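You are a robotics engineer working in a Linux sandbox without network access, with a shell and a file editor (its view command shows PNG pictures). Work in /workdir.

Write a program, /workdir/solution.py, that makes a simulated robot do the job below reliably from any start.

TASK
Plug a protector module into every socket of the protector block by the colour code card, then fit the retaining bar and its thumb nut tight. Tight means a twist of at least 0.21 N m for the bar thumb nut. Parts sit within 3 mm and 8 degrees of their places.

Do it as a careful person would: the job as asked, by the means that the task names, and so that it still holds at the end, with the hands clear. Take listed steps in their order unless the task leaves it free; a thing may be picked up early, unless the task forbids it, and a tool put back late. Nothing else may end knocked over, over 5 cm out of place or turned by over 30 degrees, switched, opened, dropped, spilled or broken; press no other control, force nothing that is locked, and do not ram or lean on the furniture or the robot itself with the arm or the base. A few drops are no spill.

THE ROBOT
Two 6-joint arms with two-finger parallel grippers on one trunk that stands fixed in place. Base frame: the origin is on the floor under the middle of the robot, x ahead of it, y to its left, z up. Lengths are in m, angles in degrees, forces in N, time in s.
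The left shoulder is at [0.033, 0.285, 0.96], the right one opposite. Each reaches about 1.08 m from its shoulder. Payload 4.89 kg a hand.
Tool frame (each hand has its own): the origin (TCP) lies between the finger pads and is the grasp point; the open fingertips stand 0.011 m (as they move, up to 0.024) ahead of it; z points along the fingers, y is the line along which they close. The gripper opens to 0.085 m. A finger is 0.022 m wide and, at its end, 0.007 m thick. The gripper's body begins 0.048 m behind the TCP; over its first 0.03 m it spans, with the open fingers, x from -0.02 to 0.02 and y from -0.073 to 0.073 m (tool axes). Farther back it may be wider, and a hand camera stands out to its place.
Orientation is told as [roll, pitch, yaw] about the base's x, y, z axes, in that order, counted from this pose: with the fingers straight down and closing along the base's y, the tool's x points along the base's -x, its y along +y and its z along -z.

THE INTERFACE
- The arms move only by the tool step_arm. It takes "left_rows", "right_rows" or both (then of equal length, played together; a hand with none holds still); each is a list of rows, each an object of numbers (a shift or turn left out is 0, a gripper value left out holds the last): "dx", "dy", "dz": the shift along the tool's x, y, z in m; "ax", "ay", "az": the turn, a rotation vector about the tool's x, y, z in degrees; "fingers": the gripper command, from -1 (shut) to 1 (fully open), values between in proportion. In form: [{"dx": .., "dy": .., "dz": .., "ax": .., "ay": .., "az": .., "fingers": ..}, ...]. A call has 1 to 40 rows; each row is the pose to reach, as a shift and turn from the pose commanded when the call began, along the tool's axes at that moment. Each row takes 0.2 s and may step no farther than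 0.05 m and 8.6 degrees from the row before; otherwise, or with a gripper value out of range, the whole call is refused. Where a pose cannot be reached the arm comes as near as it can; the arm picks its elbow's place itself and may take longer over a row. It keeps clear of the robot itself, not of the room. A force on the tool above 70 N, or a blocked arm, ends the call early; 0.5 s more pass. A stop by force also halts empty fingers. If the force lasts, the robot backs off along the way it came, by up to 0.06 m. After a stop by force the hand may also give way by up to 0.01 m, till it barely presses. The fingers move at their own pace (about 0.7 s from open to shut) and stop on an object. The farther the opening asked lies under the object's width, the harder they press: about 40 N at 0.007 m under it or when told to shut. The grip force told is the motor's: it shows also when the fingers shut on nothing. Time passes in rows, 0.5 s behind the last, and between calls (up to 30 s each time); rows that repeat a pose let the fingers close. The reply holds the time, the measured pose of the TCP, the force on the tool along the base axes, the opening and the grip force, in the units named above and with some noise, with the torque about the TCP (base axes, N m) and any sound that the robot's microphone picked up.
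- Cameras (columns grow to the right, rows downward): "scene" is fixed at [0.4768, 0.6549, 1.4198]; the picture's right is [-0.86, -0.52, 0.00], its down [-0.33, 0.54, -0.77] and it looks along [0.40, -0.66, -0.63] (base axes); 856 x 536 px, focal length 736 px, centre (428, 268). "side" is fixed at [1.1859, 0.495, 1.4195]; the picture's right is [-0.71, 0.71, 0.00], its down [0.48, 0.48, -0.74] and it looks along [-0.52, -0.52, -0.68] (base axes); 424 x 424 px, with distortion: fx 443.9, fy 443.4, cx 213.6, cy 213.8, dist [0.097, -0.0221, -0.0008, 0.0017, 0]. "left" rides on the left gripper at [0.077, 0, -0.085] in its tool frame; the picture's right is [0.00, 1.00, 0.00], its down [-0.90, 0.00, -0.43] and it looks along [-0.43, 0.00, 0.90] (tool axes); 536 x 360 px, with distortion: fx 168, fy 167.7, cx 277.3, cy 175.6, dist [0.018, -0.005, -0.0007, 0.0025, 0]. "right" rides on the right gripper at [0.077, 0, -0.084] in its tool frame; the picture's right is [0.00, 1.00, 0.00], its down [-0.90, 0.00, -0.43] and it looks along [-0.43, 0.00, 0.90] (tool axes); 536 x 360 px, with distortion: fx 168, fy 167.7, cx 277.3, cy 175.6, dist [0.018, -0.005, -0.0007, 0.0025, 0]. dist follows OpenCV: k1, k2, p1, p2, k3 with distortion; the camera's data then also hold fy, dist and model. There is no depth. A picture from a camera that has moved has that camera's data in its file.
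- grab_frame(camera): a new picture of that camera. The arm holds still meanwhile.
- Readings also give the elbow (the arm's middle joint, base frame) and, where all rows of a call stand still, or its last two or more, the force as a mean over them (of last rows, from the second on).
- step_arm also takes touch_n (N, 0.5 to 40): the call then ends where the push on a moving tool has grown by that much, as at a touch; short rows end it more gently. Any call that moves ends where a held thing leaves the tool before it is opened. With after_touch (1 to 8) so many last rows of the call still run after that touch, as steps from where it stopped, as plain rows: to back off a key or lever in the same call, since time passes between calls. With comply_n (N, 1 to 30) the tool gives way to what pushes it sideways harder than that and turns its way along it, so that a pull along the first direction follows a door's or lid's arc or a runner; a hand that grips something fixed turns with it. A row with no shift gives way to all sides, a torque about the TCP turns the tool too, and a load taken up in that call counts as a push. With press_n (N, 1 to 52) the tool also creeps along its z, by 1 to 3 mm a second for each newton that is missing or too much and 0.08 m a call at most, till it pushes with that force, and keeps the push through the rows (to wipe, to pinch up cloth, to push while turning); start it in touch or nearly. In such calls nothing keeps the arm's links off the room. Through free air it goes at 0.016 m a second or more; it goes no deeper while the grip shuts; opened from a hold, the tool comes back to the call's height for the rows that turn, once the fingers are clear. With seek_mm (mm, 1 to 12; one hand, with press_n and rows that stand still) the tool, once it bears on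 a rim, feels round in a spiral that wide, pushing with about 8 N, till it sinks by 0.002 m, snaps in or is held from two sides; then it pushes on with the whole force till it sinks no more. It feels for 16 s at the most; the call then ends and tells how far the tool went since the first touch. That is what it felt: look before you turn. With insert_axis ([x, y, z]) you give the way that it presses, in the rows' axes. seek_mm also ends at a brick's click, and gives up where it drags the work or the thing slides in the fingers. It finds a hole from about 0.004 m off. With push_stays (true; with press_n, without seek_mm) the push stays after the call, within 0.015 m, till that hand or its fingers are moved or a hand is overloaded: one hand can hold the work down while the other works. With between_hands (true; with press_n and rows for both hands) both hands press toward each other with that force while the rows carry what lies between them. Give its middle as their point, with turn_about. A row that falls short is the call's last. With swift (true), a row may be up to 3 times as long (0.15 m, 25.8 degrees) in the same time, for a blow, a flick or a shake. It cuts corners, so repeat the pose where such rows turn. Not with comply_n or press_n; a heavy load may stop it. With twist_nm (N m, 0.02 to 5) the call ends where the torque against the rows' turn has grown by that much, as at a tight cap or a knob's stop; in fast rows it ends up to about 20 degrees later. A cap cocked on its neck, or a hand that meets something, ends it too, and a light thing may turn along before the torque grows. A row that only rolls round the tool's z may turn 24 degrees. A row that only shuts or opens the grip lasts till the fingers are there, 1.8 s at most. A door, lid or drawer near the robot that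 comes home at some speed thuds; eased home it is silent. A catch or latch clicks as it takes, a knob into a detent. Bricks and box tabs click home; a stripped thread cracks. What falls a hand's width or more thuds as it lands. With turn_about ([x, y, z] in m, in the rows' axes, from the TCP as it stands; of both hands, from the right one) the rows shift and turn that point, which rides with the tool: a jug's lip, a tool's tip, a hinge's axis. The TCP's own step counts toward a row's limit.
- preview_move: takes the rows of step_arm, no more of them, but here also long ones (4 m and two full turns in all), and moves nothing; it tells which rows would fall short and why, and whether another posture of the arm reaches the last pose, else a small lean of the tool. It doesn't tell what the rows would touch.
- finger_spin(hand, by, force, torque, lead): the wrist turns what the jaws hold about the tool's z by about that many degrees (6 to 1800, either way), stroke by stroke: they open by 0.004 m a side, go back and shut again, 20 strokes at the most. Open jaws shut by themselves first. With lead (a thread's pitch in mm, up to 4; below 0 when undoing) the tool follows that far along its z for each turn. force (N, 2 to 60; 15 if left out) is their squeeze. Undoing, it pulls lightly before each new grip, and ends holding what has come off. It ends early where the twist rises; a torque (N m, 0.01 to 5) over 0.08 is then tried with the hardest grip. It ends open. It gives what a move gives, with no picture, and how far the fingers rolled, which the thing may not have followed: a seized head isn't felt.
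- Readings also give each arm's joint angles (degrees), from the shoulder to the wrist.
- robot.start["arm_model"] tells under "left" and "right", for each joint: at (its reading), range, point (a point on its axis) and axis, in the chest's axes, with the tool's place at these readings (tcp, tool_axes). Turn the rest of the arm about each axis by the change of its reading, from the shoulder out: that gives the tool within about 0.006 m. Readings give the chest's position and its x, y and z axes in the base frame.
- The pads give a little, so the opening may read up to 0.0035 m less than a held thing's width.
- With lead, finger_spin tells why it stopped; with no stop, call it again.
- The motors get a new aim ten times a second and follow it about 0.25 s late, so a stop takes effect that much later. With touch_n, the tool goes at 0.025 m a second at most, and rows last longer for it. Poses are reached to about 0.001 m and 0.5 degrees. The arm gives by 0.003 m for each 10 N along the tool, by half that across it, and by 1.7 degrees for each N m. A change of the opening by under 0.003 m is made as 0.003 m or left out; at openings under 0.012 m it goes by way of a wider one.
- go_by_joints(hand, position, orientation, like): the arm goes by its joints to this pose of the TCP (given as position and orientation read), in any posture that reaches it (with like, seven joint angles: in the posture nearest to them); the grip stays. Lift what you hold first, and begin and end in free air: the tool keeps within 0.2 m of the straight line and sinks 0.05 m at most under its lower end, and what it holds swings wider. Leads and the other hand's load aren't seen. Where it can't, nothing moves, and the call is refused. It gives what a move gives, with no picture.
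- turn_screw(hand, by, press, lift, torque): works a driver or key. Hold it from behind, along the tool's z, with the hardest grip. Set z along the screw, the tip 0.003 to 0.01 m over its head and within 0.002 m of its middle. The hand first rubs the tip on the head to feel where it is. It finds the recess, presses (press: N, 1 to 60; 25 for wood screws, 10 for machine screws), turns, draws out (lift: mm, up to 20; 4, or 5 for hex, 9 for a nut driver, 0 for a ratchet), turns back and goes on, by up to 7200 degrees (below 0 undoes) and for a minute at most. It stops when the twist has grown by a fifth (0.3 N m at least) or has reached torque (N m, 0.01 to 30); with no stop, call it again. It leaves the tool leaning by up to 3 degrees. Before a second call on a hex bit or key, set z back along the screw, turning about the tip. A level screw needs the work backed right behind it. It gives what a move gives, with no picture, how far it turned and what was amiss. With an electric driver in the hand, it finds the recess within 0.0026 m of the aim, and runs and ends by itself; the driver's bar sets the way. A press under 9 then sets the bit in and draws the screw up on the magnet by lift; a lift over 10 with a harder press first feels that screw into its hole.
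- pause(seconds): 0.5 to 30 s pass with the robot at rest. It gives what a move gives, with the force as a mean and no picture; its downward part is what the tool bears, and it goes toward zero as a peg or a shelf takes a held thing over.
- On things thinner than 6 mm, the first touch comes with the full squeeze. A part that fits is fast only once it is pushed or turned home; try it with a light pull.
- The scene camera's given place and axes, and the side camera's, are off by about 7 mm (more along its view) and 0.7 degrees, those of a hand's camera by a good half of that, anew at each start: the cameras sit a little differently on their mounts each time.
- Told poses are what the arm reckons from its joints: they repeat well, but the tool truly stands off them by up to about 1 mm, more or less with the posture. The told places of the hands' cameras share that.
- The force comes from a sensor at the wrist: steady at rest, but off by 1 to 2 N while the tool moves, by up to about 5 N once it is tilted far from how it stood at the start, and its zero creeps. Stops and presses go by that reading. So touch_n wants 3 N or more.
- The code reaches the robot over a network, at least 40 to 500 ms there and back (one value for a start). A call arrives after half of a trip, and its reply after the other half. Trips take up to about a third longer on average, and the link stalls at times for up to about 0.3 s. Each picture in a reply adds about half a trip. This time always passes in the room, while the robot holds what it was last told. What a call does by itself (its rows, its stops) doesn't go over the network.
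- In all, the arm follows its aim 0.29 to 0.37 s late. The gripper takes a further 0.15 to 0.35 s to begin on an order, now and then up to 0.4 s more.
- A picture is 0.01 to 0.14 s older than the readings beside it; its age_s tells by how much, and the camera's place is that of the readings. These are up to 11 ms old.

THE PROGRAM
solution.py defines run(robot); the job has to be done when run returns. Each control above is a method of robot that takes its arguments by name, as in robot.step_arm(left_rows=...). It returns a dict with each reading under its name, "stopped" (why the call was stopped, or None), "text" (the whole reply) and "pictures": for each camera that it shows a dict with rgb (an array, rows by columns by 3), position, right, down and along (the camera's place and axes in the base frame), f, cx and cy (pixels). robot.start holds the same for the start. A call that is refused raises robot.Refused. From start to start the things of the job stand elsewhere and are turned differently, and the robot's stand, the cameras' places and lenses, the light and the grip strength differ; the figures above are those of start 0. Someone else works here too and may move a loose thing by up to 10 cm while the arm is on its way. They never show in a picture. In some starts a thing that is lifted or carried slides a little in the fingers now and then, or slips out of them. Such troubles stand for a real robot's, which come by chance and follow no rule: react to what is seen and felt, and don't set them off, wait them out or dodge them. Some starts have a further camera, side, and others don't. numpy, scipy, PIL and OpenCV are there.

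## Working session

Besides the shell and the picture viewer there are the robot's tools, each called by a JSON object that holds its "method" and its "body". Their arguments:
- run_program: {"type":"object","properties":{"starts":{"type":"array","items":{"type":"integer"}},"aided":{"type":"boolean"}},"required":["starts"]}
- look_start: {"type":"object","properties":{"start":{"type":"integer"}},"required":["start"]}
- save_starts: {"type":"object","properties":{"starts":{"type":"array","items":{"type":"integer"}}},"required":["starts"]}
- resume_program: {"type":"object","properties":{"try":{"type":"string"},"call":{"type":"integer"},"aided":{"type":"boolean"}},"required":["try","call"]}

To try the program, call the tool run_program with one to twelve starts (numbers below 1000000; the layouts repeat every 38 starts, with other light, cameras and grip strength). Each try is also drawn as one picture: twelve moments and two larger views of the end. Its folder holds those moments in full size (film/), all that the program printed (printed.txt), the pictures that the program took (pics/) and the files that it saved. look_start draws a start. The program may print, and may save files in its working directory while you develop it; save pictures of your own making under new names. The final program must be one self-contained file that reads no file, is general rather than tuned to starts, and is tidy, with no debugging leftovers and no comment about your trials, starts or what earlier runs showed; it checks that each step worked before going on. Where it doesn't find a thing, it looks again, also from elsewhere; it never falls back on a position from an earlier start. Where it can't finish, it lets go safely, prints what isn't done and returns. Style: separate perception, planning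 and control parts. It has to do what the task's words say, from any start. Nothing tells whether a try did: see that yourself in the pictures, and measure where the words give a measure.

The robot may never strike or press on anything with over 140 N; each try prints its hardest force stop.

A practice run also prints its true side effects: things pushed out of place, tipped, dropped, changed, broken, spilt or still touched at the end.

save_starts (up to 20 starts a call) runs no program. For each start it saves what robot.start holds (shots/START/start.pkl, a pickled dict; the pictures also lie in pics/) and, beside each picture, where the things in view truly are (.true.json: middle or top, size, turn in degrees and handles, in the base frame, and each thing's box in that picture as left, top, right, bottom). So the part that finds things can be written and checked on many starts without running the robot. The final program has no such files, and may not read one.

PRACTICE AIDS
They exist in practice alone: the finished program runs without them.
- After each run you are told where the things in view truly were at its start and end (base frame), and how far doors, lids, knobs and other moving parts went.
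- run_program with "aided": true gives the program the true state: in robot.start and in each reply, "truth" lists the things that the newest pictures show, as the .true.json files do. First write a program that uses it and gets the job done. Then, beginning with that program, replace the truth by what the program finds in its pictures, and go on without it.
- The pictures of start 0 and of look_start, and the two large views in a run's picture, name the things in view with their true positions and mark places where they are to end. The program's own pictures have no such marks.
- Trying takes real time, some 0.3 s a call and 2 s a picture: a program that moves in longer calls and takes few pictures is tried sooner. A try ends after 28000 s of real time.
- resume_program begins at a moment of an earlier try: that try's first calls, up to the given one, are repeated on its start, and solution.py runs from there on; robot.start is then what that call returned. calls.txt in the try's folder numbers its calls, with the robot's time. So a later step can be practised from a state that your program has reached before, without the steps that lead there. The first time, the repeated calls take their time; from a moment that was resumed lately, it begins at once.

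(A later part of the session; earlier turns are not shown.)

```bash
cd /workdir; grep -n "seek\|press_n" dev/e*.py | cut -c1-260; for d in 004_start0 005_start1 006_start0 006_start19 006_start1; do echo == $d; cat runs/$d/out.txt 2>/dev/null | cut -c1-230 | head -48 || true; done
```

```text
dev/e2.py:30:            r=b.move(h,b.cmd[h],press_n=25,seek_mm=4,hold=3);b.show(h,'seek');print('   ',mod())
== 004_start0
0 t=2.8 [0.8494, 0.155, 0.9002] [0.1, 0.1, 0.0] err [-0.6  0.   0.2] F [0.1, 0.0, 0.1] M [-0.03, 0.01, -0.02] w 0.0852 0.1 None {"left joints allow a turn about the tool's z of": [180.0, -160.0]}
1.9959290027618408 1.1592483520507812 [9.3, 52.6, 0.0, 48.5, 101.0, 90.1, 9.3] [ 7.70471886e-02 -9.52927085e-04 -8.42674472e-02  1.00000000e+00]
1 t=4.4 [0.8297, 0.1553, 0.8299] [0.0, -0.1, 0.0] err [-0.3  0.3 -0.1] F [-0.3, -0.2, 0.1] M [0.03, -0.04, 0.0] w 0.0852 0.1 None {"left joints allow a turn about the tool's z of": [180.0, -160.0]}
1.0137953758239746 0.9715783596038818 [9.5, 52.8, 0.0, 58.9, 111.8, 90.0, 9.5] [ 0.07665258 -0.001      -0.08453391  1.        ]
2 t=8.0 [0.7828, 0.1801, 0.8303] [-0.2, 0.1, 90.2] err [-0.2  0.1  0.3] F [0.2, -0.2, 0.0] M [0.02, 0.03, 0.0] w 0.0852 0.1 None {"left joints allow a turn about the tool's z of": [270.0, -70.0]}
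2.581164598464966 1.3395555019378662 [8.2, 45.6, 0.0, 72.6, 118.4, 89.9, 98.4] [ 7.78465395e-02  1.76035168e-04 -8.45653907e-02  1.00000000e+00]
3 t=13.9 [0.7833, 0.1005, 0.8303] [0.1, 0.3, -90.2] err [0.3 0.5 0.3] F [0.1, 0.4, 0.1] M [-0.05, 0.03, 0.0] w 0.0852 0.1 None {"left joints allow a turn about the tool's z of": [100.0, -250.0]}
3.6967623233795166 1.3408474922180176 [14.2, 49.5, 0.0, 65.2, 114.8, 90.3, -76.0] [ 7.55411265e-02 -5.14828942e-04 -8.44066535e-02  1.00000000e+00]
4 t=17.5 [0.8099, 0.1552, 0.8399] [0.0, -29.8, -0.1] err [-0.1  0.2 -0.1] F [-0.1, 0.0, 0.6] M [-0.02, 0.03, 0.03] w 0.0852 0.1 None {"left joints allow a turn about the tool's z of": [180.0, -160.0]}
2.3066132068634033 3.29378604888916 [11.5, 43.8, 0.0, 88.9, 162.0, 95.6, 9.9] [ 7.69181939e-02 -8.89890660e-04 -8.46154214e-02  1.00000000e+00]
5 t=19.9 [0.8098, 0.1203, 0.8502] [24.8, -0.2, -0.2] err [-0.2  0.3  0.2] F [-0.3, 0.8, -1.1] M [-0.04, -0.04, -0.06] w 0.0852 0.0 None {"left joints allow a turn about the tool's z of": [190.0, -150.0]}
1.3409628868103027 5.5471577644348145 [19.1, 58.1, 0.0, 46.7, 96.5, 113.5, 20.7] [ 7.69053134e-02 -9.96182662e-04 -8.50282917e-02  1.00000000e+00]
6 t=25.7 [0.8602, -0.0994, 0.9203] [-0.1, 0.1, 0.0] err [0.2 0.6 0.3] F [-1.1, -0.6, -0.1] M [0.08, -0.17, 0.01] w 0.0852 0.2 None {"right joints allow a turn about the tool's z of": [160.0, -180.0]}
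1.8972115516662598 2.7592360973358154 [12.9, 58.1, 0.0, 35.1, 93.1, 90.1, 12.9] [ 7.69473633e-02 -8.47245010e-04 -8.43644799e-02  1.00000000e+00]
7 t=27.5 [0.8298, -0.0999, 0.83] [0.0, 0.0, 0.0] err [-0.2  0.1  0. ] F [0.2, 0.3, -0.1] M [-0.05, 0.02, 0.0] w 0.0852 0.1 None {"right joints allow a turn about the tool's z of": [160.0, -180.0]}
1.1114115715026855 1.2942373752593994 [13.3, 55.9, 0.0, 53.0, 108.9, 90.0, 13.3] [ 7.68e-02 -9.00e-04 -8.44e-02  1.00e+00]
8 t=31.2 [0.7824, -0.0703, 0.8301] [-0.1, -0.1, 89.9] err [-0.6 -0.3  0.1] F [0.2, -0.3, 0.1] M [0.04, 0.02, 0.0] w 0.0852 0.1 None {"right joints allow a turn about the tool's z of": [240.0, -100.0]}
2.5706591606140137 2.30714750289917 [16.2, 51.2, 0.0, 62.1, 113.4, 89.9, -73.7] [ 7.76517592e-02 -4.83677276e-04 -8.47349418e-02  1.00000000e+00]
9 t=34.8 [0.7405, -0.0123, 0.8193] [0.0, -0.1, -0.2] err [ 0.5 -0.3 -0.7] F [-0.4, 0.1, 0.3] M [-0.02, -0.07, 0.0] w 0.0852 0.0 None {"right joints allow a turn about the tool's z of": [150.0, -190.0]}
2.8778133392333984 1.3489997386932373 [21.2, 50.5, 0.0, 65.0, 115.6, 90.0, 21.4] [ 7.69508854e-02 -3.69128615e-04 -8.50344341e-02  1.00000000e+00]
10 t=38.5 [0.8057, -0.2105, 0.8199] [0.0, -0.3, 90.0] err [-0.3 -0.5 -0.1] F [-0.7, 1.3, -0.4] M [-0.19, -0.1, 0.0] w 0.0852 0.0 None {"right joints allow a turn about the tool's z of": [260.0, -90.0]}
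2.4975366592407227 1.7262928485870361 [5.6, 48.0, 0.0, 69.8, 117.9, 89.7, -84.3] [ 7.74575404e-02  2.00000000e-04 -8.47067260e-02  1.00000000e+00]
11 t=42.2 [0.9499, -0.0904, 0.8297] [-0.1, -19.8, -0.3] err [-0.1 -0.4 -0.3] F [-0.4, -0.2, -0.2] M [0.03, -0.08, 0.01] w 0.0852 0.1 None {"right joints allow a turn about the tool's z of": [160.0, -180.0]}
2.664743185043335 1.0932013988494873 [13.4, 66.6, 0.0, 38.8, 124.7, 94.7, 12.9] [ 7.69385574e-02 -7.76231580e-04 -8.44536905e-02  1.00000000e+00]
{'stopped': None, 'text': 'taken', 'taken': ''}
 t=46.0 [0.7824, -0.0368, 0.8397] [0.1, 0.0, 89.9] err [-0.6  0.2 -0.3] F [-0.1, 0.0, -0.9] M [-0.01, -0.03, 0.01] w 0.03 0.0 None {"right joints allow a turn about the tool's z of": [240.0, -100.0]}
 t=47.4 [0.783, -0.0369, 0.7968] [0.1, 0.0, 89.8] err [ 0.   0.1 -0.2] F [-0.1, 0.5, -0.1] M [-0.08, -0.04, 0.01] w 0.03 0.0 None {"right joints allow a turn about the tool's z of": [240.0, -100.0]}
grip t=49.5 [0.7832, -0.0367, 0.799] [0.1, 0.0, 89.8] err [0.2 0.3 2. ] F [-1.5, 0.0, 2.4] M [-0.02, -0.11, -0.01] w 0.0072 39.8 None {"right joints allow a turn about the tool's z of": [240.0, -100.0]}
 t=51.1 [0.783, -0.0368, 0.8691] [0.1, 0.0, 89.8] err [ 0.   0.2 -0.9] F [0.3, 0.9, -0.3] M [-0.13, 0.03, -0.01] w 0.0068 39.4 None {"right joints allow a turn about the tool's z of": [240.0, -100.0]}
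{'name': 'protector module', 'centre': [0.783, -0.037, 0.839], 'size': [0.02, 0.016, 0.047], 'yaw': -90.0, 'tilt': 0, 'foot_top_z': [0.816, 0.863]}
 t=52.7 [0.7599, -0.0, 0.8996] [0.1, 0.0, 89.8] err [-0.1 -0.  -0.4] F [0.2, -0.6, -0.2] M [0.08, 0.01, 0.0] w 0.0068 39.5 None {"right joints allow a turn about the tool's z of": [240.0, -100.0]}
 t=57.9 [0.7602, 0.0702, 0.9604] [0.0, -54.7, -90.2] err [0.2 0.2 0.4] F [2.1, -1.6, 1.5] M [0.28, 0.19, -0.24] w 0.0852 0.1 None {"left joints allow a turn about the tool's z of": [80.0, -260.0]}
== 005_start1
grip t=8.4 [0.7829, -0.2633, 0.7997] [0.2, 0.1, 90.0] err [-0.1 -0.3 -0.3] F [0.2, 0.3, -0.2] M [-0.05, 0.05, 0.0] w 0.0068 30.5 None {}
([0.782, -0.263, 0.839], -90.0, 0, [0.816, 0.863])
(6, 0, 0) t=14.3 [0.7691, -0.0311, 0.8185] [0.2, 0.1, 90.0] err [0. 0. 0.] F [0.6, -0.2, 0.6] M [0.04, 0.1, -0.02] w 0.0068 30.7 stopped in row 7 (right hand): the force on the tool changed by as much as was asked; the commanded p
    ([0.768, -0.031, 0.788], -90.0, 1, [0.764, 0.811])
(4, 0, 0) t=18.9 [0.7686, -0.0291, 0.8185] [-0.3, -0.1, 90.0] err [0. 0. 0.] F [0.2, 0.0, 0.0] M [0.02, 0.02, -0.01] w 0.0068 30.6 stopped in row 6 (right hand): the force on the tool changed by as much as was asked; the commanded
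    ([0.768, -0.029, 0.788], -90.0, 1, [0.764, 0.811])
(3, 0, 0) t=22.6 [0.7668, -0.0299, 0.8185] [0.2, 0.1, 90.0] err [0. 0. 0.] F [-0.1, -0.4, 1.1] M [0.08, 0.02, -0.01] w 0.0068 30.4 stopped in row 7 (right hand): the force on the tool changed by as much as was asked; the commanded
    ([0.766, -0.03, 0.788], -90.0, 1, [0.764, 0.811])
(2, 0, 0) t=26.4 [0.7665, -0.0298, 0.8182] [0.2, 0.1, 90.0] err [0. 0. 0.] F [-1.2, -0.6, 0.3] M [0.07, -0.05, 0.0] w 0.0068 30.8 stopped in row 6 (right hand): the force on the tool changed by as much as was asked; the commanded 
    ([0.766, -0.03, 0.787], -90.0, 1, [0.764, 0.811])
(0, 5, 0) t=30.1 [0.7639, -0.0253, 0.8187] [-0.3, -0.1, 90.0] err [0. 0. 0.] F [-0.2, -0.6, 0.6] M [0.09, -0.04, -0.01] w 0.0068 30.6 stopped in row 6 (right hand): the force on the tool changed by as much as was asked; the comman
    ([0.764, -0.025, 0.788], -90.0, 0, [0.764, 0.811])
(0, 3, 0) t=33.7 [0.7632, -0.0264, 0.8185] [0.2, 0.0, 90.0] err [0. 0. 0.] F [0.4, -0.1, 1.4] M [0.01, 0.11, 0.0] w 0.0068 30.5 stopped in row 6 (right hand): the force on the tool changed by as much as was asked; the commanded po
    ([0.763, -0.027, 0.788], -90.0, 1, [0.764, 0.811])
(0, 2, 0) t=37.5 [0.7645, -0.0281, 0.8186] [-0.3, -0.1, 90.0] err [0. 0. 0.] F [-0.2, -0.6, 0.6] M [0.1, -0.01, 0.0] w 0.0068 30.6 stopped in row 6 (right hand): the force on the tool changed by as much as was asked; the commanded
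    ([0.764, -0.028, 0.788], -90.0, 0, [0.764, 0.811])
(0, 0, 12) t=41.6 [0.7643, -0.03, 0.8187] [0.2, 0.0, 102.0] err [0. 0. 0.] F [0.3, 0.0, 1.1] M [0.03, 0.09, -0.02] w 0.0068 30.7 stopped in row 7 (right hand): the force on the tool changed by as much as was asked; the commanded p
    ([0.764, -0.03, 0.788], -78.0, 0, [0.764, 0.811])
(0, 0, 6) t=45.3 [0.7637, -0.0302, 0.818] [0.1, 0.0, 96.3] err [0. 0. 0.] F [0.0, 0.5, 0.7] M [-0.02, -0.07, -0.01] w 0.0068 30.8 stopped in row 6 (right hand): the force on the tool changed by as much as was asked; the commanded 
    ([0.763, -0.03, 0.787], -84.0, 0, [0.764, 0.811])
(1, 0, 0) t=49.3 [0.765, -0.03, 0.8174] [0.0, 0.0, 89.8] err [0. 0. 0.] F [1.0, -0.4, 1.4] M [0.05, 0.08, 0.01] w 0.0068 30.5 stopped in row 8 (right hand): the force on the tool changed by as much as was asked; the commanded pose
    ([0.764, -0.03, 0.786], -90.0, 0, [0.763, 0.81])
(0, 1, 0) t=53.3 [0.7644, -0.0299, 0.8178] [0.0, 0.1, 89.8] err [0. 0. 0.] F [-0.4, -0.4, 0.2] M [-0.06, -0.1, -0.02] w 0.0068 30.3 stopped in row 7 (right hand): the force on the tool changed by as much as was asked; the commande
    ([0.764, -0.03, 0.787], -90.0, 0, [0.763, 0.81])
(0, 0, 0) t=57.3 [0.7644, -0.0295, 0.8171] [-0.1, 0.0, 90.3] err [0. 0. 0.] F [-0.1, -0.2, 1.7] M [-0.01, -0.07, -0.01] w 0.0068 31.0 stopped in row 7 (right hand): the force on the tool changed by as much as was asked; the comman
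    ([0.764, -0.03, 0.786], -90.0, 1, [0.762, 0.81])
0.821 t=59.7 [0.7628, -0.0294, 0.8212] [0.0, 0.0, 89.8] err [-1.2  0.6  0.2] F [-1.0, 0.2, -0.4] M [-0.03, -0.12, 0.0] w 0.0068 30.8 None {}
    ([0.762, -0.03, 0.79], -90.0, 1, [0.767, 0.814])
0.82 t=61.1 [0.7632, -0.0296, 0.8202] [0.0, 0.0, 89.8] err [-0.8  0.4  0.2] F [-0.4, 0.0, 0.3] M [0.01, -0.04, 0.0] w 0.0068 31.2 None {}
    ([0.762, -0.03, 0.789], -90.0, 1, [0.766, 0.813])
0.819 t=62.4 [0.7629, -0.0293, 0.8191] [0.0, 0.0, 89.8] err [-1.1  0.7  0.1] F [-0.5, -0.2, 0.0] M [0.02, -0.04, -0.01] w 0.0068 30.5 None {}
    ([0.762, -0.03, 0.788], -90.0, 1, [0.764, 0.812])
0.818 t=63.7 [0.7632, -0.0293, 0.8183] [-0.1, 0.0, 89.8] err [-0.8  0.7  0.3] F [-0.2, -0.1, 0.6] M [-0.01, -0.04, 0.01] w 0.0068 30.6 None {}
    ([0.763, -0.03, 0.787], -90.0, 1, [0.764, 0.811])
0.817 t=65.0 [0.7632, -0.0294, 0.818] [-0.1, 0.0, 89.8] err [-0.8  0.6  1. ] F [-0.7, 0.0, 2.6] M [-0.04, -0.06, 0.01] w 0.0068 31.0 None {}
    ([0.763, -0.03, 0.787], -90.0, 1, [0.763, 0.811])
0.816 t=66.3 [0.7633, -0.0295, 0.8177] [-0.1, 0.0, 89.8] err [-0.7  0.5  1.7] F [-0.3, -0.8, 4.0] M [0.06, -0.03, 0.0] w 0.0068 30.6 None {}
    ([0.763, -0.03, 0.787], -90.0, 1, [0.763, 0.811])
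0.815 t=67.6 [0.7637, -0.0293, 0.8169] [-0.2, 0.0, 89.8] err [-0.3  0.7  1.9] F [0.7, -0.7, 4.4] M [0.05, 0.02, 0.0] w 0.0068 30.8 None {}
    ([0.763, -0.03, 0.786], -90.0, 1, [0.762, 0.81])
0.814 t=68.9 [0.7636, -0.0294, 0.8168] [-0.3, -0.1, 89.8] err [-0.4  0.6  2.8] F [1.9, 0.1, 5.5] M [0.09, -0.04, -0.01] w 0.0068 30.9 None {}
    ([0.763, -0.03, 0.786], -90.0, 1, [0.762, 0.81])
0.813 t=70.2 [0.7641, -0.0296, 0.816] [-0.2, 0.0, 89.8] err [0.1 0.4 3. ] F [-0.1, -1.0, 7.2] M [0.07, 0.01, -0.03] w 0.0068 30.6 None {}
    ([0.764, -0.03, 0.785], -90.0, 1, [0.762, 0.809])
0.812 t=71.5 [0.764, -0.0296, 0.8159] [-0.3, -0.1, 89.8] err [0.  0.4 3.9] F [1.3, -0.1, 7.9] M [0.06, -0.03, -0.03] w 0.0068 30.5 None {}
    ([0.763, -0.03, 0.785], -90.0, 1, [0.761, 0.809])
0.811 t=72.8 [0.764, -0.0297, 0.8158] [-0.4, -0.1, 89.8] err [0.  0.3 4.8] F [1.4, -0.3, 9.7] M [0.1, -0.02, -0.03] w 0.0068 31.1 None {}
    ([0.764, -0.03, 0.785], -90.0, 1, [0.761, 0.809])
== 006_start0
Thu Dec 24 00:29:02 2026
holder top t=6.9 [0.762, -0.0579, 0.7842] [0.0, 0.0, 89.9] F [-0.6, 0.3, -0.6] M [-0.06, -0.09, 0.02] w 0.004 0.1 stopped in row 14 (right hand): TOUCH {}
0.008 t=11.6 [0.7115, -0.058, 0.7785] [-0.1, 0.1, 89.9] F [-1.3, 0.2, 0.0] M [-0.03, -0.17, 0.02] w 0.0044 0.1 stopped in row 6 (right hand): TOUCH {}
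0.011 t=16.3 [0.7073, -0.0581, 0.775] [0.0, 0.1, 89.9] F [-0.2, 0.7, 0.0] M [-0.09, -0.03, 0.01] w 0.0044 0.0 stopped in row 8 (right hand): TOUCH {}
0.014 t=21.7 [0.7055, -0.0583, 0.7642] [0.0, 0.0, 90.4] F [-0.3, 0.4, 0.5] M [-0.04, -0.02, 0.0] w 0.0044 0.5 stopped in row 11 (right hand): TOUCH {}
0.017 t=27.1 [0.7013, -0.0575, 0.7642] [0.3, -0.4, 89.9] F [0.1, -0.3, 1.6] M [0.04, 0.03, 0.01] w 0.0044 0.0 stopped in row 11 (right hand): TOUCH {}
push holder t=31.7 [0.7152, -0.0579, 0.7724] [0.0, 0.0, 89.9] F [-1.0, -0.1, -0.1] M [0.02, -0.12, 0.0] w 0.004 0.1  {}
     protector module [0.794, -0.04, 0.768] -93.0 0 [0.745, 0.792]
     protector module [0.868, -0.146, 0.748] -17.0 90 [0.74, 0.756]
pinch t=40.7 [0.8667, -0.1504, 0.7753] [-0.1, -0.3, -17.1] F [-1.2, 0.0, 0.5] M [-0.03, -0.13, 0.01] w 0.0264 0.2 stopped in row 11 (right hand): TOUCH {}
     protector module [0.868, -0.146, 0.748] -16.0 92 [0.739, 0.757]
grip t=43.3 [0.8668, -0.1502, 0.7758] [-0.1, 0.4, -17.1] F [-0.6, 1.2, -0.2] M [-0.18, -0.09, 0.01] w 0.02 19.2  {}
     protector module [0.868, -0.146, 0.822] -17.0 91 [0.813, 0.83]
     protector module [0.752, -0.053, 0.778] 0.0 91 [0.769, 0.786]
laid t=48.8 [0.7522, -0.0578, 0.7958] [0.1, -0.1, -0.1] F [-0.6, 0.6, 0.4] M [-0.09, -0.07, 0.01] w 0.02 18.8 stopped in row 7 (right hand): TOUCH {}
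     protector module [0.752, -0.053, 0.768] 0.0 90 [0.76, 0.776]
     protector module [0.857, 0.0, 0.748] -148.0 90 [0.74, 0.756]
edge t=58.6 [0.8607, -0.006, 0.7834] [0.5, -0.2, 122.3] F [-0.1, -0.1, 0.9] M [-0.01, 0.04, 0.0] w 0.0284 0.0 stopped in row 5 (right hand): TOUCH {}
grip t=60.1 [0.8607, -0.006, 0.7833] [0.4, -0.2, 122.3] F [-0.2, -0.2, -0.3] M [0.03, -0.03, 0.01] w 0.0 30.0  {}
present t=68.6 [0.7488, -0.0202, 0.9197] [0.6, 45.0, -89.6] F [-1.6, -3.5, -0.7] M [0.39, -0.15, -0.13] w 0.0 30.1  {}
     protector module [0.753, -0.053, 0.768] 0.0 90 [0.76, 0.776]
[[-1.00000000e+00  1.57009246e-16 -1.57009246e-16  7.50000000e-01]
 [-2.22044605e-16 -7.07106781e-01  7.07106781e-01 -3.30814755e-02]
 [ 0.00000000e+00  7.07106781e-01  7.07106781e-01  8.78634253e-01]
 [ 0.00000000e+00  0.00000000e+00  0.00000000e+00  1.00000000e+00]]
 t=71.0 [0.6165, 0.0735, 0.9643] [54.1, -0.2, 0.0] F [-0.1, 1.1, -1.6] M [0.05, -0.08, -0.07] w 0.0204 0.1  {'left hand out of reach, approached as far as the arm can': 'row 7 (row 7: the arm would meet the other arm; short by 0.0
 t=74.4 [0.6166, 0.0978, 0.947] [54.0, -0.2, 0.0] F [0.0, 0.8, -1.5] M [0.09, -0.1, -0.07] w 0.0204 0.1  {}
take t=76.0 [0.6166, 0.0978, 0.9471] [54.0, -0.2, 0.0] F [-0.1, 0.7, -1.7] M [0.1, -0.11, -0.08] w 0.0 29.6  {}
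     protector module [0.753, -0.053, 0.768] 0.0 90 [0.76, 0.776]
real 125.04707169532776
== 006_start19
Thu Dec 24 00:29:00 2026
     retaining bar [1.005, -0.001, 0.753] -86.0 0 [0.75, 0.756]
 t=6.0 [0.9896, 0.1171, 0.8512] [16.8, -25.0, -86.1] F [1.3, -0.6, 3.4] M [0.21, 0.33, -0.13] w 0.0396 0.0  {}
[5.0, 68.3, 0.0, 35.5, 125.7, 69.2, -73.2]
 t=8.4 [0.994, 0.1176, 0.8104] [20.6, -23.8, -87.7] F [1.9, 0.3, 7.6] M [0.26, 0.35, -0.17] w 0.0399 1.2 stopped in row 3 (left hand): TOUCH {}
grip t=9.9 [0.9956, 0.1181, 0.8186] [20.5, -23.7, -87.8] F [5.2, -0.2, 18.0] M [0.47, 0.35, -0.24] w 0.0 28.7  {}
     retaining bar [1.005, -0.001, 0.753] -86.0 0 [0.75, 0.756]
up t=13.2 [0.9906, 0.1178, 0.8492] [16.2, -25.6, -85.6] F [1.4, -0.5, 1.8] M [0.14, 0.28, -0.16] w 0.0 28.9  {}
     retaining bar [1.005, -0.001, 0.753] -86.0 0 [0.75, 0.756]
     retaining bar [1.005, -0.001, 0.753] -86.0 0 [0.75, 0.756]
     retaining bar [1.005, -0.001, 0.753] -86.0 0 [0.75, 0.756]
real 31.554667472839355
== 006_start1
Thu Dec 24 00:29:02 2026
     retaining bar [0.919, -0.203, 0.753] -87.0 0 [0.75, 0.756]
grip t=9.4 [0.9243, -0.3134, 0.7703] [0.2, -0.1, 93.0] F [0.4, -0.3, 0.0] M [0.04, 0.09, -0.01] w 0.0286 30.6  {}
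up t=13.1 [0.9244, -0.3134, 0.8499] [0.2, 0.1, 93.0] F [0.1, -0.2, -1.7] M [-0.08, 0.02, -0.02] w 0.0286 31.1  {}
     retaining bar [0.919, -0.203, 0.832] -87.0 0 [0.829, 0.836]
     retaining bar [0.919, -0.203, 0.832] -87.0 0 [0.828, 0.836]
     retaining bar [0.782, 0.055, 0.812] -90.0 0 [0.808, 0.815]
set t=25.2 [0.7827, -0.056, 0.8054] [0.1, -0.1, 90.3] F [-0.1, -0.2, 0.6] M [0.07, 0.06, 0.04] w 0.0286 30.4 stopped in row 11 (right hand): TOUCH {}
     retaining bar [0.782, 0.055, 0.788] -90.0 0 [0.785, 0.791]
     retaining bar [0.782, 0.055, 0.788] -90.0 0 [0.785, 0.791]
     bar thumb nut [0.839, -0.348, 0.752] -124.0 0 [0.74, 0.765]
nut t=34.1 [0.8371, -0.3482, 0.7811] [0.0, 0.2, 89.9] F [0.0, 0.2, 0.6] M [-0.02, 0.06, -0.01] w 0.0279 30.6  {}
     bar thumb nut [0.782, 0.055, 0.818] -125.0 1 [0.805, 0.831]
set t=40.3 [0.7837, 0.0553, 0.8382] [-0.1, 0.1, 89.9] F [0.6, 0.1, 0.6] M [0.0, 0.03, 0.0] w 0.0279 30.8 stopped in row 6 (right hand): TOUCH {}
     bar thumb nut [0.783, 0.055, 0.81] -125.0 0 [0.797, 0.822]
     bar thumb nut [0.783, 0.055, 0.81] -125.0 0 [0.797, 0.822]
     bar thumb nut [0.783, 0.055, 0.81] -125.0 0 [0.797, 0.822]
spin t=63.3 [0.7834, 0.0547, 0.837] [-0.1, 0.2, -90.4] F [-0.3, -0.4, 0.5] M [0.05, -0.01, -0.03] w 0.0422 0.0  {'fingers rolled': 360.0, 'strokes': 3}
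None
     bar thumb nut [0.783, 0.055, 0.809] -126.0 0 [0.796, 0.821]
spin t=126.2 [0.7834, 0.0552, 0.8357] [0.8, -0.1, -129.9] F [0.5, 0.0, 0.1] M [0.0, 0.1, 0.0] w 0.0422 0.1  {'fingers rolled': 940.0, 'strokes': 6}
None
     bar thumb nut [0.783, 0.055, 0.806] 15.0 0 [0.794, 0.819]
spin t=198.0 [0.7833, 0.0551, 0.8327] [0.3, -0.4, -73.0] F [-0.5, -0.2, -0.5] M [0.05, -0.05, -0.01] w 0.0425 0.0 the twist at the wrist rose to the torque asked for {'fingers rolled': 853.0, 'strokes': 7}
the twist at the wrist rose to the torque asked for
     bar thumb nut [0.783, 0.055, 0.804] -148.0 0 [0.791, 0.816]
tw t=201.4 [0.7833, 0.0551, 0.8327] [0.3, -0.4, -74.2] F [0.4, -0.8, 1.0] M [0.13, 0.1, -0.14] w 0.0272 30.7 stopped in row 3 (right hand): the torque grew by the amount asked {}
     bar thumb nut [0.783, 0.055, 0.804] -148.0 0 [0.791, 0.816]
tw t=202.5 [0.7833, 0.0551, 0.8327] [0.3, -0.4, -75.0] F [-0.3, -0.1, 0.6] M [0.05, 0.01, -0.14] w 0.0272 31.3 stopped in row 3 (right hand): the torque grew by the amount asked {}
     bar thumb nut [0.783, 0.055, 0.804] -149.0 0 [0.791, 0.816]
tw t=203.6 [0.7833, 0.0551, 0.8327] [0.2, -0.4, -75.6] F [-0.4, -1.1, 0.2] M [0.17, -0.03, -0.16] w 0.0272 30.7 stopped in row 3 (right hand): the torque grew by the amount asked {}
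     bar thumb nut [0.783, 0.055, 0.804] -149.0 0 [0.791, 0.816]
tw t=204.7 [0.7833, 0.0551, 0.8327] [0.2, -0.4, -76.4] F [-0.7, -0.2, 0.0] M [0.06, -0.04, -0.12] w 0.0272 30.6 stopped in row 3 (right hand): the torque grew by the amount asked {}
     bar thumb nut [0.783, 0.055, 0.804] -150.0 0 [0.791, 0.816]
real 263.5493576526642
```

```bash
cd /workdir; tail -n +49 runs/005_start1/out.txt | cut -c1-420; sed -n 15,40p dev/e2.py
```

```text
0.81 t=74.3 [0.7639, -0.0295, 0.8148] [-0.4, -0.1, 89.8] err [-0.1  0.5  4.8] F [1.6, 0.4, 9.2] M [0.03, -0.04, 0.0] w 0.0068 30.6 None {}
    ([0.764, -0.03, 0.784], -90.0, 1, [0.76, 0.808])
0.809 t=75.6 [0.7639, -0.0295, 0.8145] [-0.4, -0.1, 89.8] err [-0.1  0.5  5.5] F [1.3, 0.1, 10.7] M [0.03, 0.03, 0.0] w 0.0068 30.6 None {}
    ([0.764, -0.03, 0.783], -90.0, 1, [0.76, 0.807])
0.808 t=76.9 [0.7639, -0.0295, 0.8144] [-0.4, -0.1, 89.8] err [-0.1  0.5  6.4] F [1.1, -0.3, 11.4] M [0.06, 0.03, 0.0] w 0.0068 30.4 None {}
    ([0.764, -0.03, 0.783], -90.0, 1, [0.76, 0.807])
0.807 t=78.2 [0.7641, -0.0294, 0.814] [-0.4, -0.1, 89.8] err [0.1 0.6 7. ] F [0.6, -0.1, 12.8] M [0.02, 0.03, 0.0] w 0.0068 30.7 None {}
    ([0.764, -0.03, 0.783], -90.0, 1, [0.759, 0.807])
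0.806 t=79.5 [0.7641, -0.0294, 0.8136] [-0.4, -0.1, 89.8] err [0.1 0.6 7.6] F [0.2, -0.5, 14.4] M [0.04, 0.04, -0.01] w 0.0068 31.1 None {}
    ([0.764, -0.03, 0.783], -90.0, 1, [0.759, 0.806])
0.805 t=80.9 [0.7639, -0.0294, 0.8134] [-0.4, -0.1, 89.8] err [-0.1  0.6  8.4] F [0.1, -0.7, 15.0] M [0.04, 0.08, 0.0] w 0.0068 30.7 None {}
    ([0.764, -0.03, 0.782], -90.0, 1, [0.759, 0.806])
0.804 t=82.2 [0.764, -0.0298, 0.8096] [-0.3, -0.1, 89.8] err [0.  0.2 5.6] F [0.6, -0.2, 9.4] M [0.06, -0.07, -0.01] w 0.0068 30.9 None {'heard': 'snap'}
    ([0.764, -0.03, 0.779], -90.0, 1, [0.755, 0.802])
0.803 t=83.5 [0.764, -0.0297, 0.8096] [-0.3, -0.1, 89.8] err [0.  0.3 6.6] F [0.8, -2.2, 11.1] M [0.05, -0.05, 0.0] w 0.0068 30.2 None {}
    ([0.764, -0.03, 0.779], -90.0, 1, [0.755, 0.802])
{'name': 'protector module', 'centre': [0.764, -0.03, 0.779], 'size': [0.02, 0.016, 0.047], 'yaw': -90.0, 'tilt': 1, 'foot_top_z': [0.755, 0.802]}
grip t=91.7 [0.7819, -0.1785, 0.8] [-0.1, 0.0, 89.8] err [-1.1  0.5  0. ] F [-0.7, -0.1, 0.1] M [0.01, -0.09, -0.01] w 0.0068 30.8 None {}
([0.781, -0.179, 0.838], -90.0, 1, [0.814, 0.861])
seek t=103.1 [0.7644, 0.0044, 0.8099] [-0.2, -0.2, 89.8] err [0. 0. 0.] F [-0.6, -0.4, 1.6] M [0.08, 0.01, -0.02] w 0.0068 30.4 stopped in row 4 (right hand): it sank and bears again, or is held from two sides; the commanded pose is now the measured one {'the right tool went since the first touch': [-0.0007, -0.0002, -0.0075], 'heard': 'snap', 'stopped in row 4 (right hand)': 'it sank and bears again, or is held from
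    ([0.764, 0.004, 0.779], -90.0, 0, [0.755, 0.802])
open t=104.4 [0.7644, 0.0044, 0.8099] [-0.2, -0.2, 89.8] err [0. 0. 0.] F [0.1, -1.0, 0.3] M [0.13, 0.04, -0.02] w 0.0221 0.0 None {}
up t=105.5 [0.7664, 0.0039, 0.8597] [-0.2, -0.2, 89.8] err [ 0.4 -0.1 -0.3] F [-0.3, -0.2, -0.4] M [0.03, -0.01, -0.02] w 0.0221 0.1 None {}
{'name': 'protector module', 'centre': [0.764, 0.004, 0.779], 'size': [0.02, 0.016, 0.047], 'yaw': -90.0, 'tilt': 0, 'foot_top_z': [0.755, 0.802]}
grip t=110.0 [0.8255, -0.2215, 0.7993] [-0.2, -0.2, 89.8] err [ 0.5 -0.5 -0.7] F [-0.7, -0.4, 0.9] M [0.08, -0.08, -0.02] w 0.0068 31.1 None {}
([0.825, -0.221, 0.838], -90.0, 0, [0.814, 0.861])
seek t=118.2 [0.7645, 0.0391, 0.8094] [-0.5, 0.2, 89.8] err [0. 0. 0.] F [-1.8, 0.1, 3.4] M [0.0, 0.06, -0.02] w 0.0068 30.7 stopped in row 4 (right hand): it sank and bears again, or is held from two sides; the commanded pose is now the measured one {'the right tool went since the first touch': [0.0001, 0.0001, -0.0065], 'heard': 'snap', 'stopped in row 4 (right hand)': 'it sank and bears again, or is held from two 
    ([0.764, 0.038, 0.779], -90.0, 2, [0.755, 0.803])
open t=119.5 [0.7648, 0.0392, 0.8094] [-0.6, 0.2, 89.8] err [0.3 0.1 0. ] F [-1.6, -0.5, 1.4] M [0.09, -0.13, 0.0] w 0.0221 0.0 None {}
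up t=120.6 [0.7641, 0.0399, 0.8594] [-0.2, 0.4, 89.8] err [ 0.1 -0.1 -0.6] F [-0.3, -0.4, -0.7] M [0.07, -0.02, -0.01] w 0.0221 0.0 None {}
{'name': 'protector module', 'centre': [0.764, 0.038, 0.779], 'size': [0.02, 0.016, 0.047], 'yaw': -90.0, 'tilt': 1, 'foot_top_z': [0.755, 0.803]}
grip t=125.4 [0.7413, -0.2207, 0.8001] [-0.2, 0.2, 89.9] err [0.3 0.3 0.1] F [0.2, 0.4, 0.9] M [-0.05, 0.03, 0.0] w 0.0071 30.7 None {}
([0.741, -0.221, 0.839], -90.0, 0, [0.815, 0.862])
seek t=142.3 [0.7657, 0.0763, 0.8147] [1.3, 4.2, 92.4] err [0. 0. 0.] F [0.1, -0.5, 0.0] M [0.05, -0.03, -0.12] w 0.0068 30.4 stopped in row 4 (right hand): it sank and bears again, or is held from two sides; the commanded pose is now the measured one {'the right tool went since the first touch': [-0.0019, 0.0011, -0.0045], 'stopped in row 4 (right hand)': 'it sank and bears again, or is held from two sides; the comm
    ([0.765, 0.073, 0.783], -88.0, 4, [0.759, 0.808])
open t=143.6 [0.7664, 0.0767, 0.8154] [1.3, 4.2, 92.5] err [0.7 0.4 0.7] F [0.2, 0.1, 0.5] M [-0.02, 0.05, -0.01] w 0.0221 0.0 None {}
up t=144.7 [0.7677, 0.0752, 0.86] [-0.1, 0.0, 90.2] err [0.7 0.2 0. ] F [-0.1, -0.3, -0.8] M [0.06, 0.01, 0.0] w 0.0221 0.0 None {}
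{'name': 'protector module', 'centre': [0.765, 0.073, 0.784], 'size': [0.02, 0.016, 0.047], 'yaw': -88.0, 'tilt': 4, 'foot_top_z': [0.759, 0.808]}
time: 142.3
left_position: [0.5507, 0.4199, 1.0]
left_orientation: [0.0, 0.1, 0.0]
left_force: [-0.3, -0.5, -0.1]
left_mean force: [-0.07, -0.47, -0.16]
left_moment: [0.07, -0.05, 0.0]
left_grip_width: 0.0853
left_finger_force: 0.1
left_joint angles: [-15.9, 1.0, 0.0, 110.4, 111.3, 90.0, -15.9]
left_elbow: [0.069, 0.4151, 1.3851]
right_position: [0.7657, 0.0763, 0.8147]
right_orientation: [1.3, 4.2, 92.4]
right_force: [0.1, -0.5, 0.0]
right_mean force: [0.29, 0.0, 9.66]
right_moment: [0.05, -0.03, -0.12]
right_grip_width: 0.0068
right_finger_force: 30.4
right_joint angles: [27.1, 64.4, 0.0, 37.7, 99.2, 93.3, -65.2]
right_elbow: [0.3982, -0.239, 1.1429]
right joints allow a turn about the tool's z of: [240.0, -110.0]
the right tool went since the first touch: [-0.0019, 0.0011, -0.0045]
chest position: [0.0002, -0.0, 0.9599]
chest axes: [[1.0, 0.0, 0.0], [0.0, 1.0, 0.0], [0.0, 0.0, 1.0]]
stopped in row 4 (right hand): it sank and bears again, or is held from two sides; the commanded pose is now the measured one
        pick(ups[0])
        S=B+[-0.019,-0.085,0]
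        for dx,dy,a in [(6,0,0),(4,0,0),(3,0,0),(2,0,0),(0,5,0),(0,3,0),(0,2,0),(0,0,12),(0,0,6),(1,0,0),(0,1,0),(0,0,0)]:
            p=[S[0]+dx/1000,S[1]+dy/1000]
            b.move(h,tool(p+[0.826],90+a))
            b.move(h,tool(p+[0.800],90+a),touch_n=4,step=0.002);b.show(h,(dx,dy,a));print('   ',mod())
            b.move(h,tool(p+[0.826],90+a))
        b.look(h,'above')
        for z in np.arange(0.821,0.802,-0.001):
            b.move(h,tool(p+[z],90),hold=2);b.show(h,round(z,3));print('   ',mod())
            if b.last['right_force'][2]>32:break
        b.look(h,'in');b.move(h,b.T(h));b.grip(h,0.022);b.move(h,tool(p+[0.86],90));print(b.near('protector module',S));b.look(h,'after')
        for k,(dx,dy,a) in enumerate([(2,0,0),(0,2,0),(3,3,4)]):
            pick(ups[k+1]);S=B+[-0.019,-0.051+0.034*k,0];p=[S[0]+dx/1000,S[1]+dy/1000]
            b.move(h,tool(p+[0.87],90+a),tool(p+[0.822],90+a))
            r=b.move(h,b.cmd[h],press_n=25,seek_mm=4,hold=3);b.show(h,'seek');print('   ',mod())
            b.grip(h,0.022);b.show(h,'open');b.move(h,tool(p+[0.86],90));b.show(h,'up');print(b.near('protector module',S))
        print(r['text'])
        b.look(h,'after');b.look('scene')
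    finally: b.save()
```

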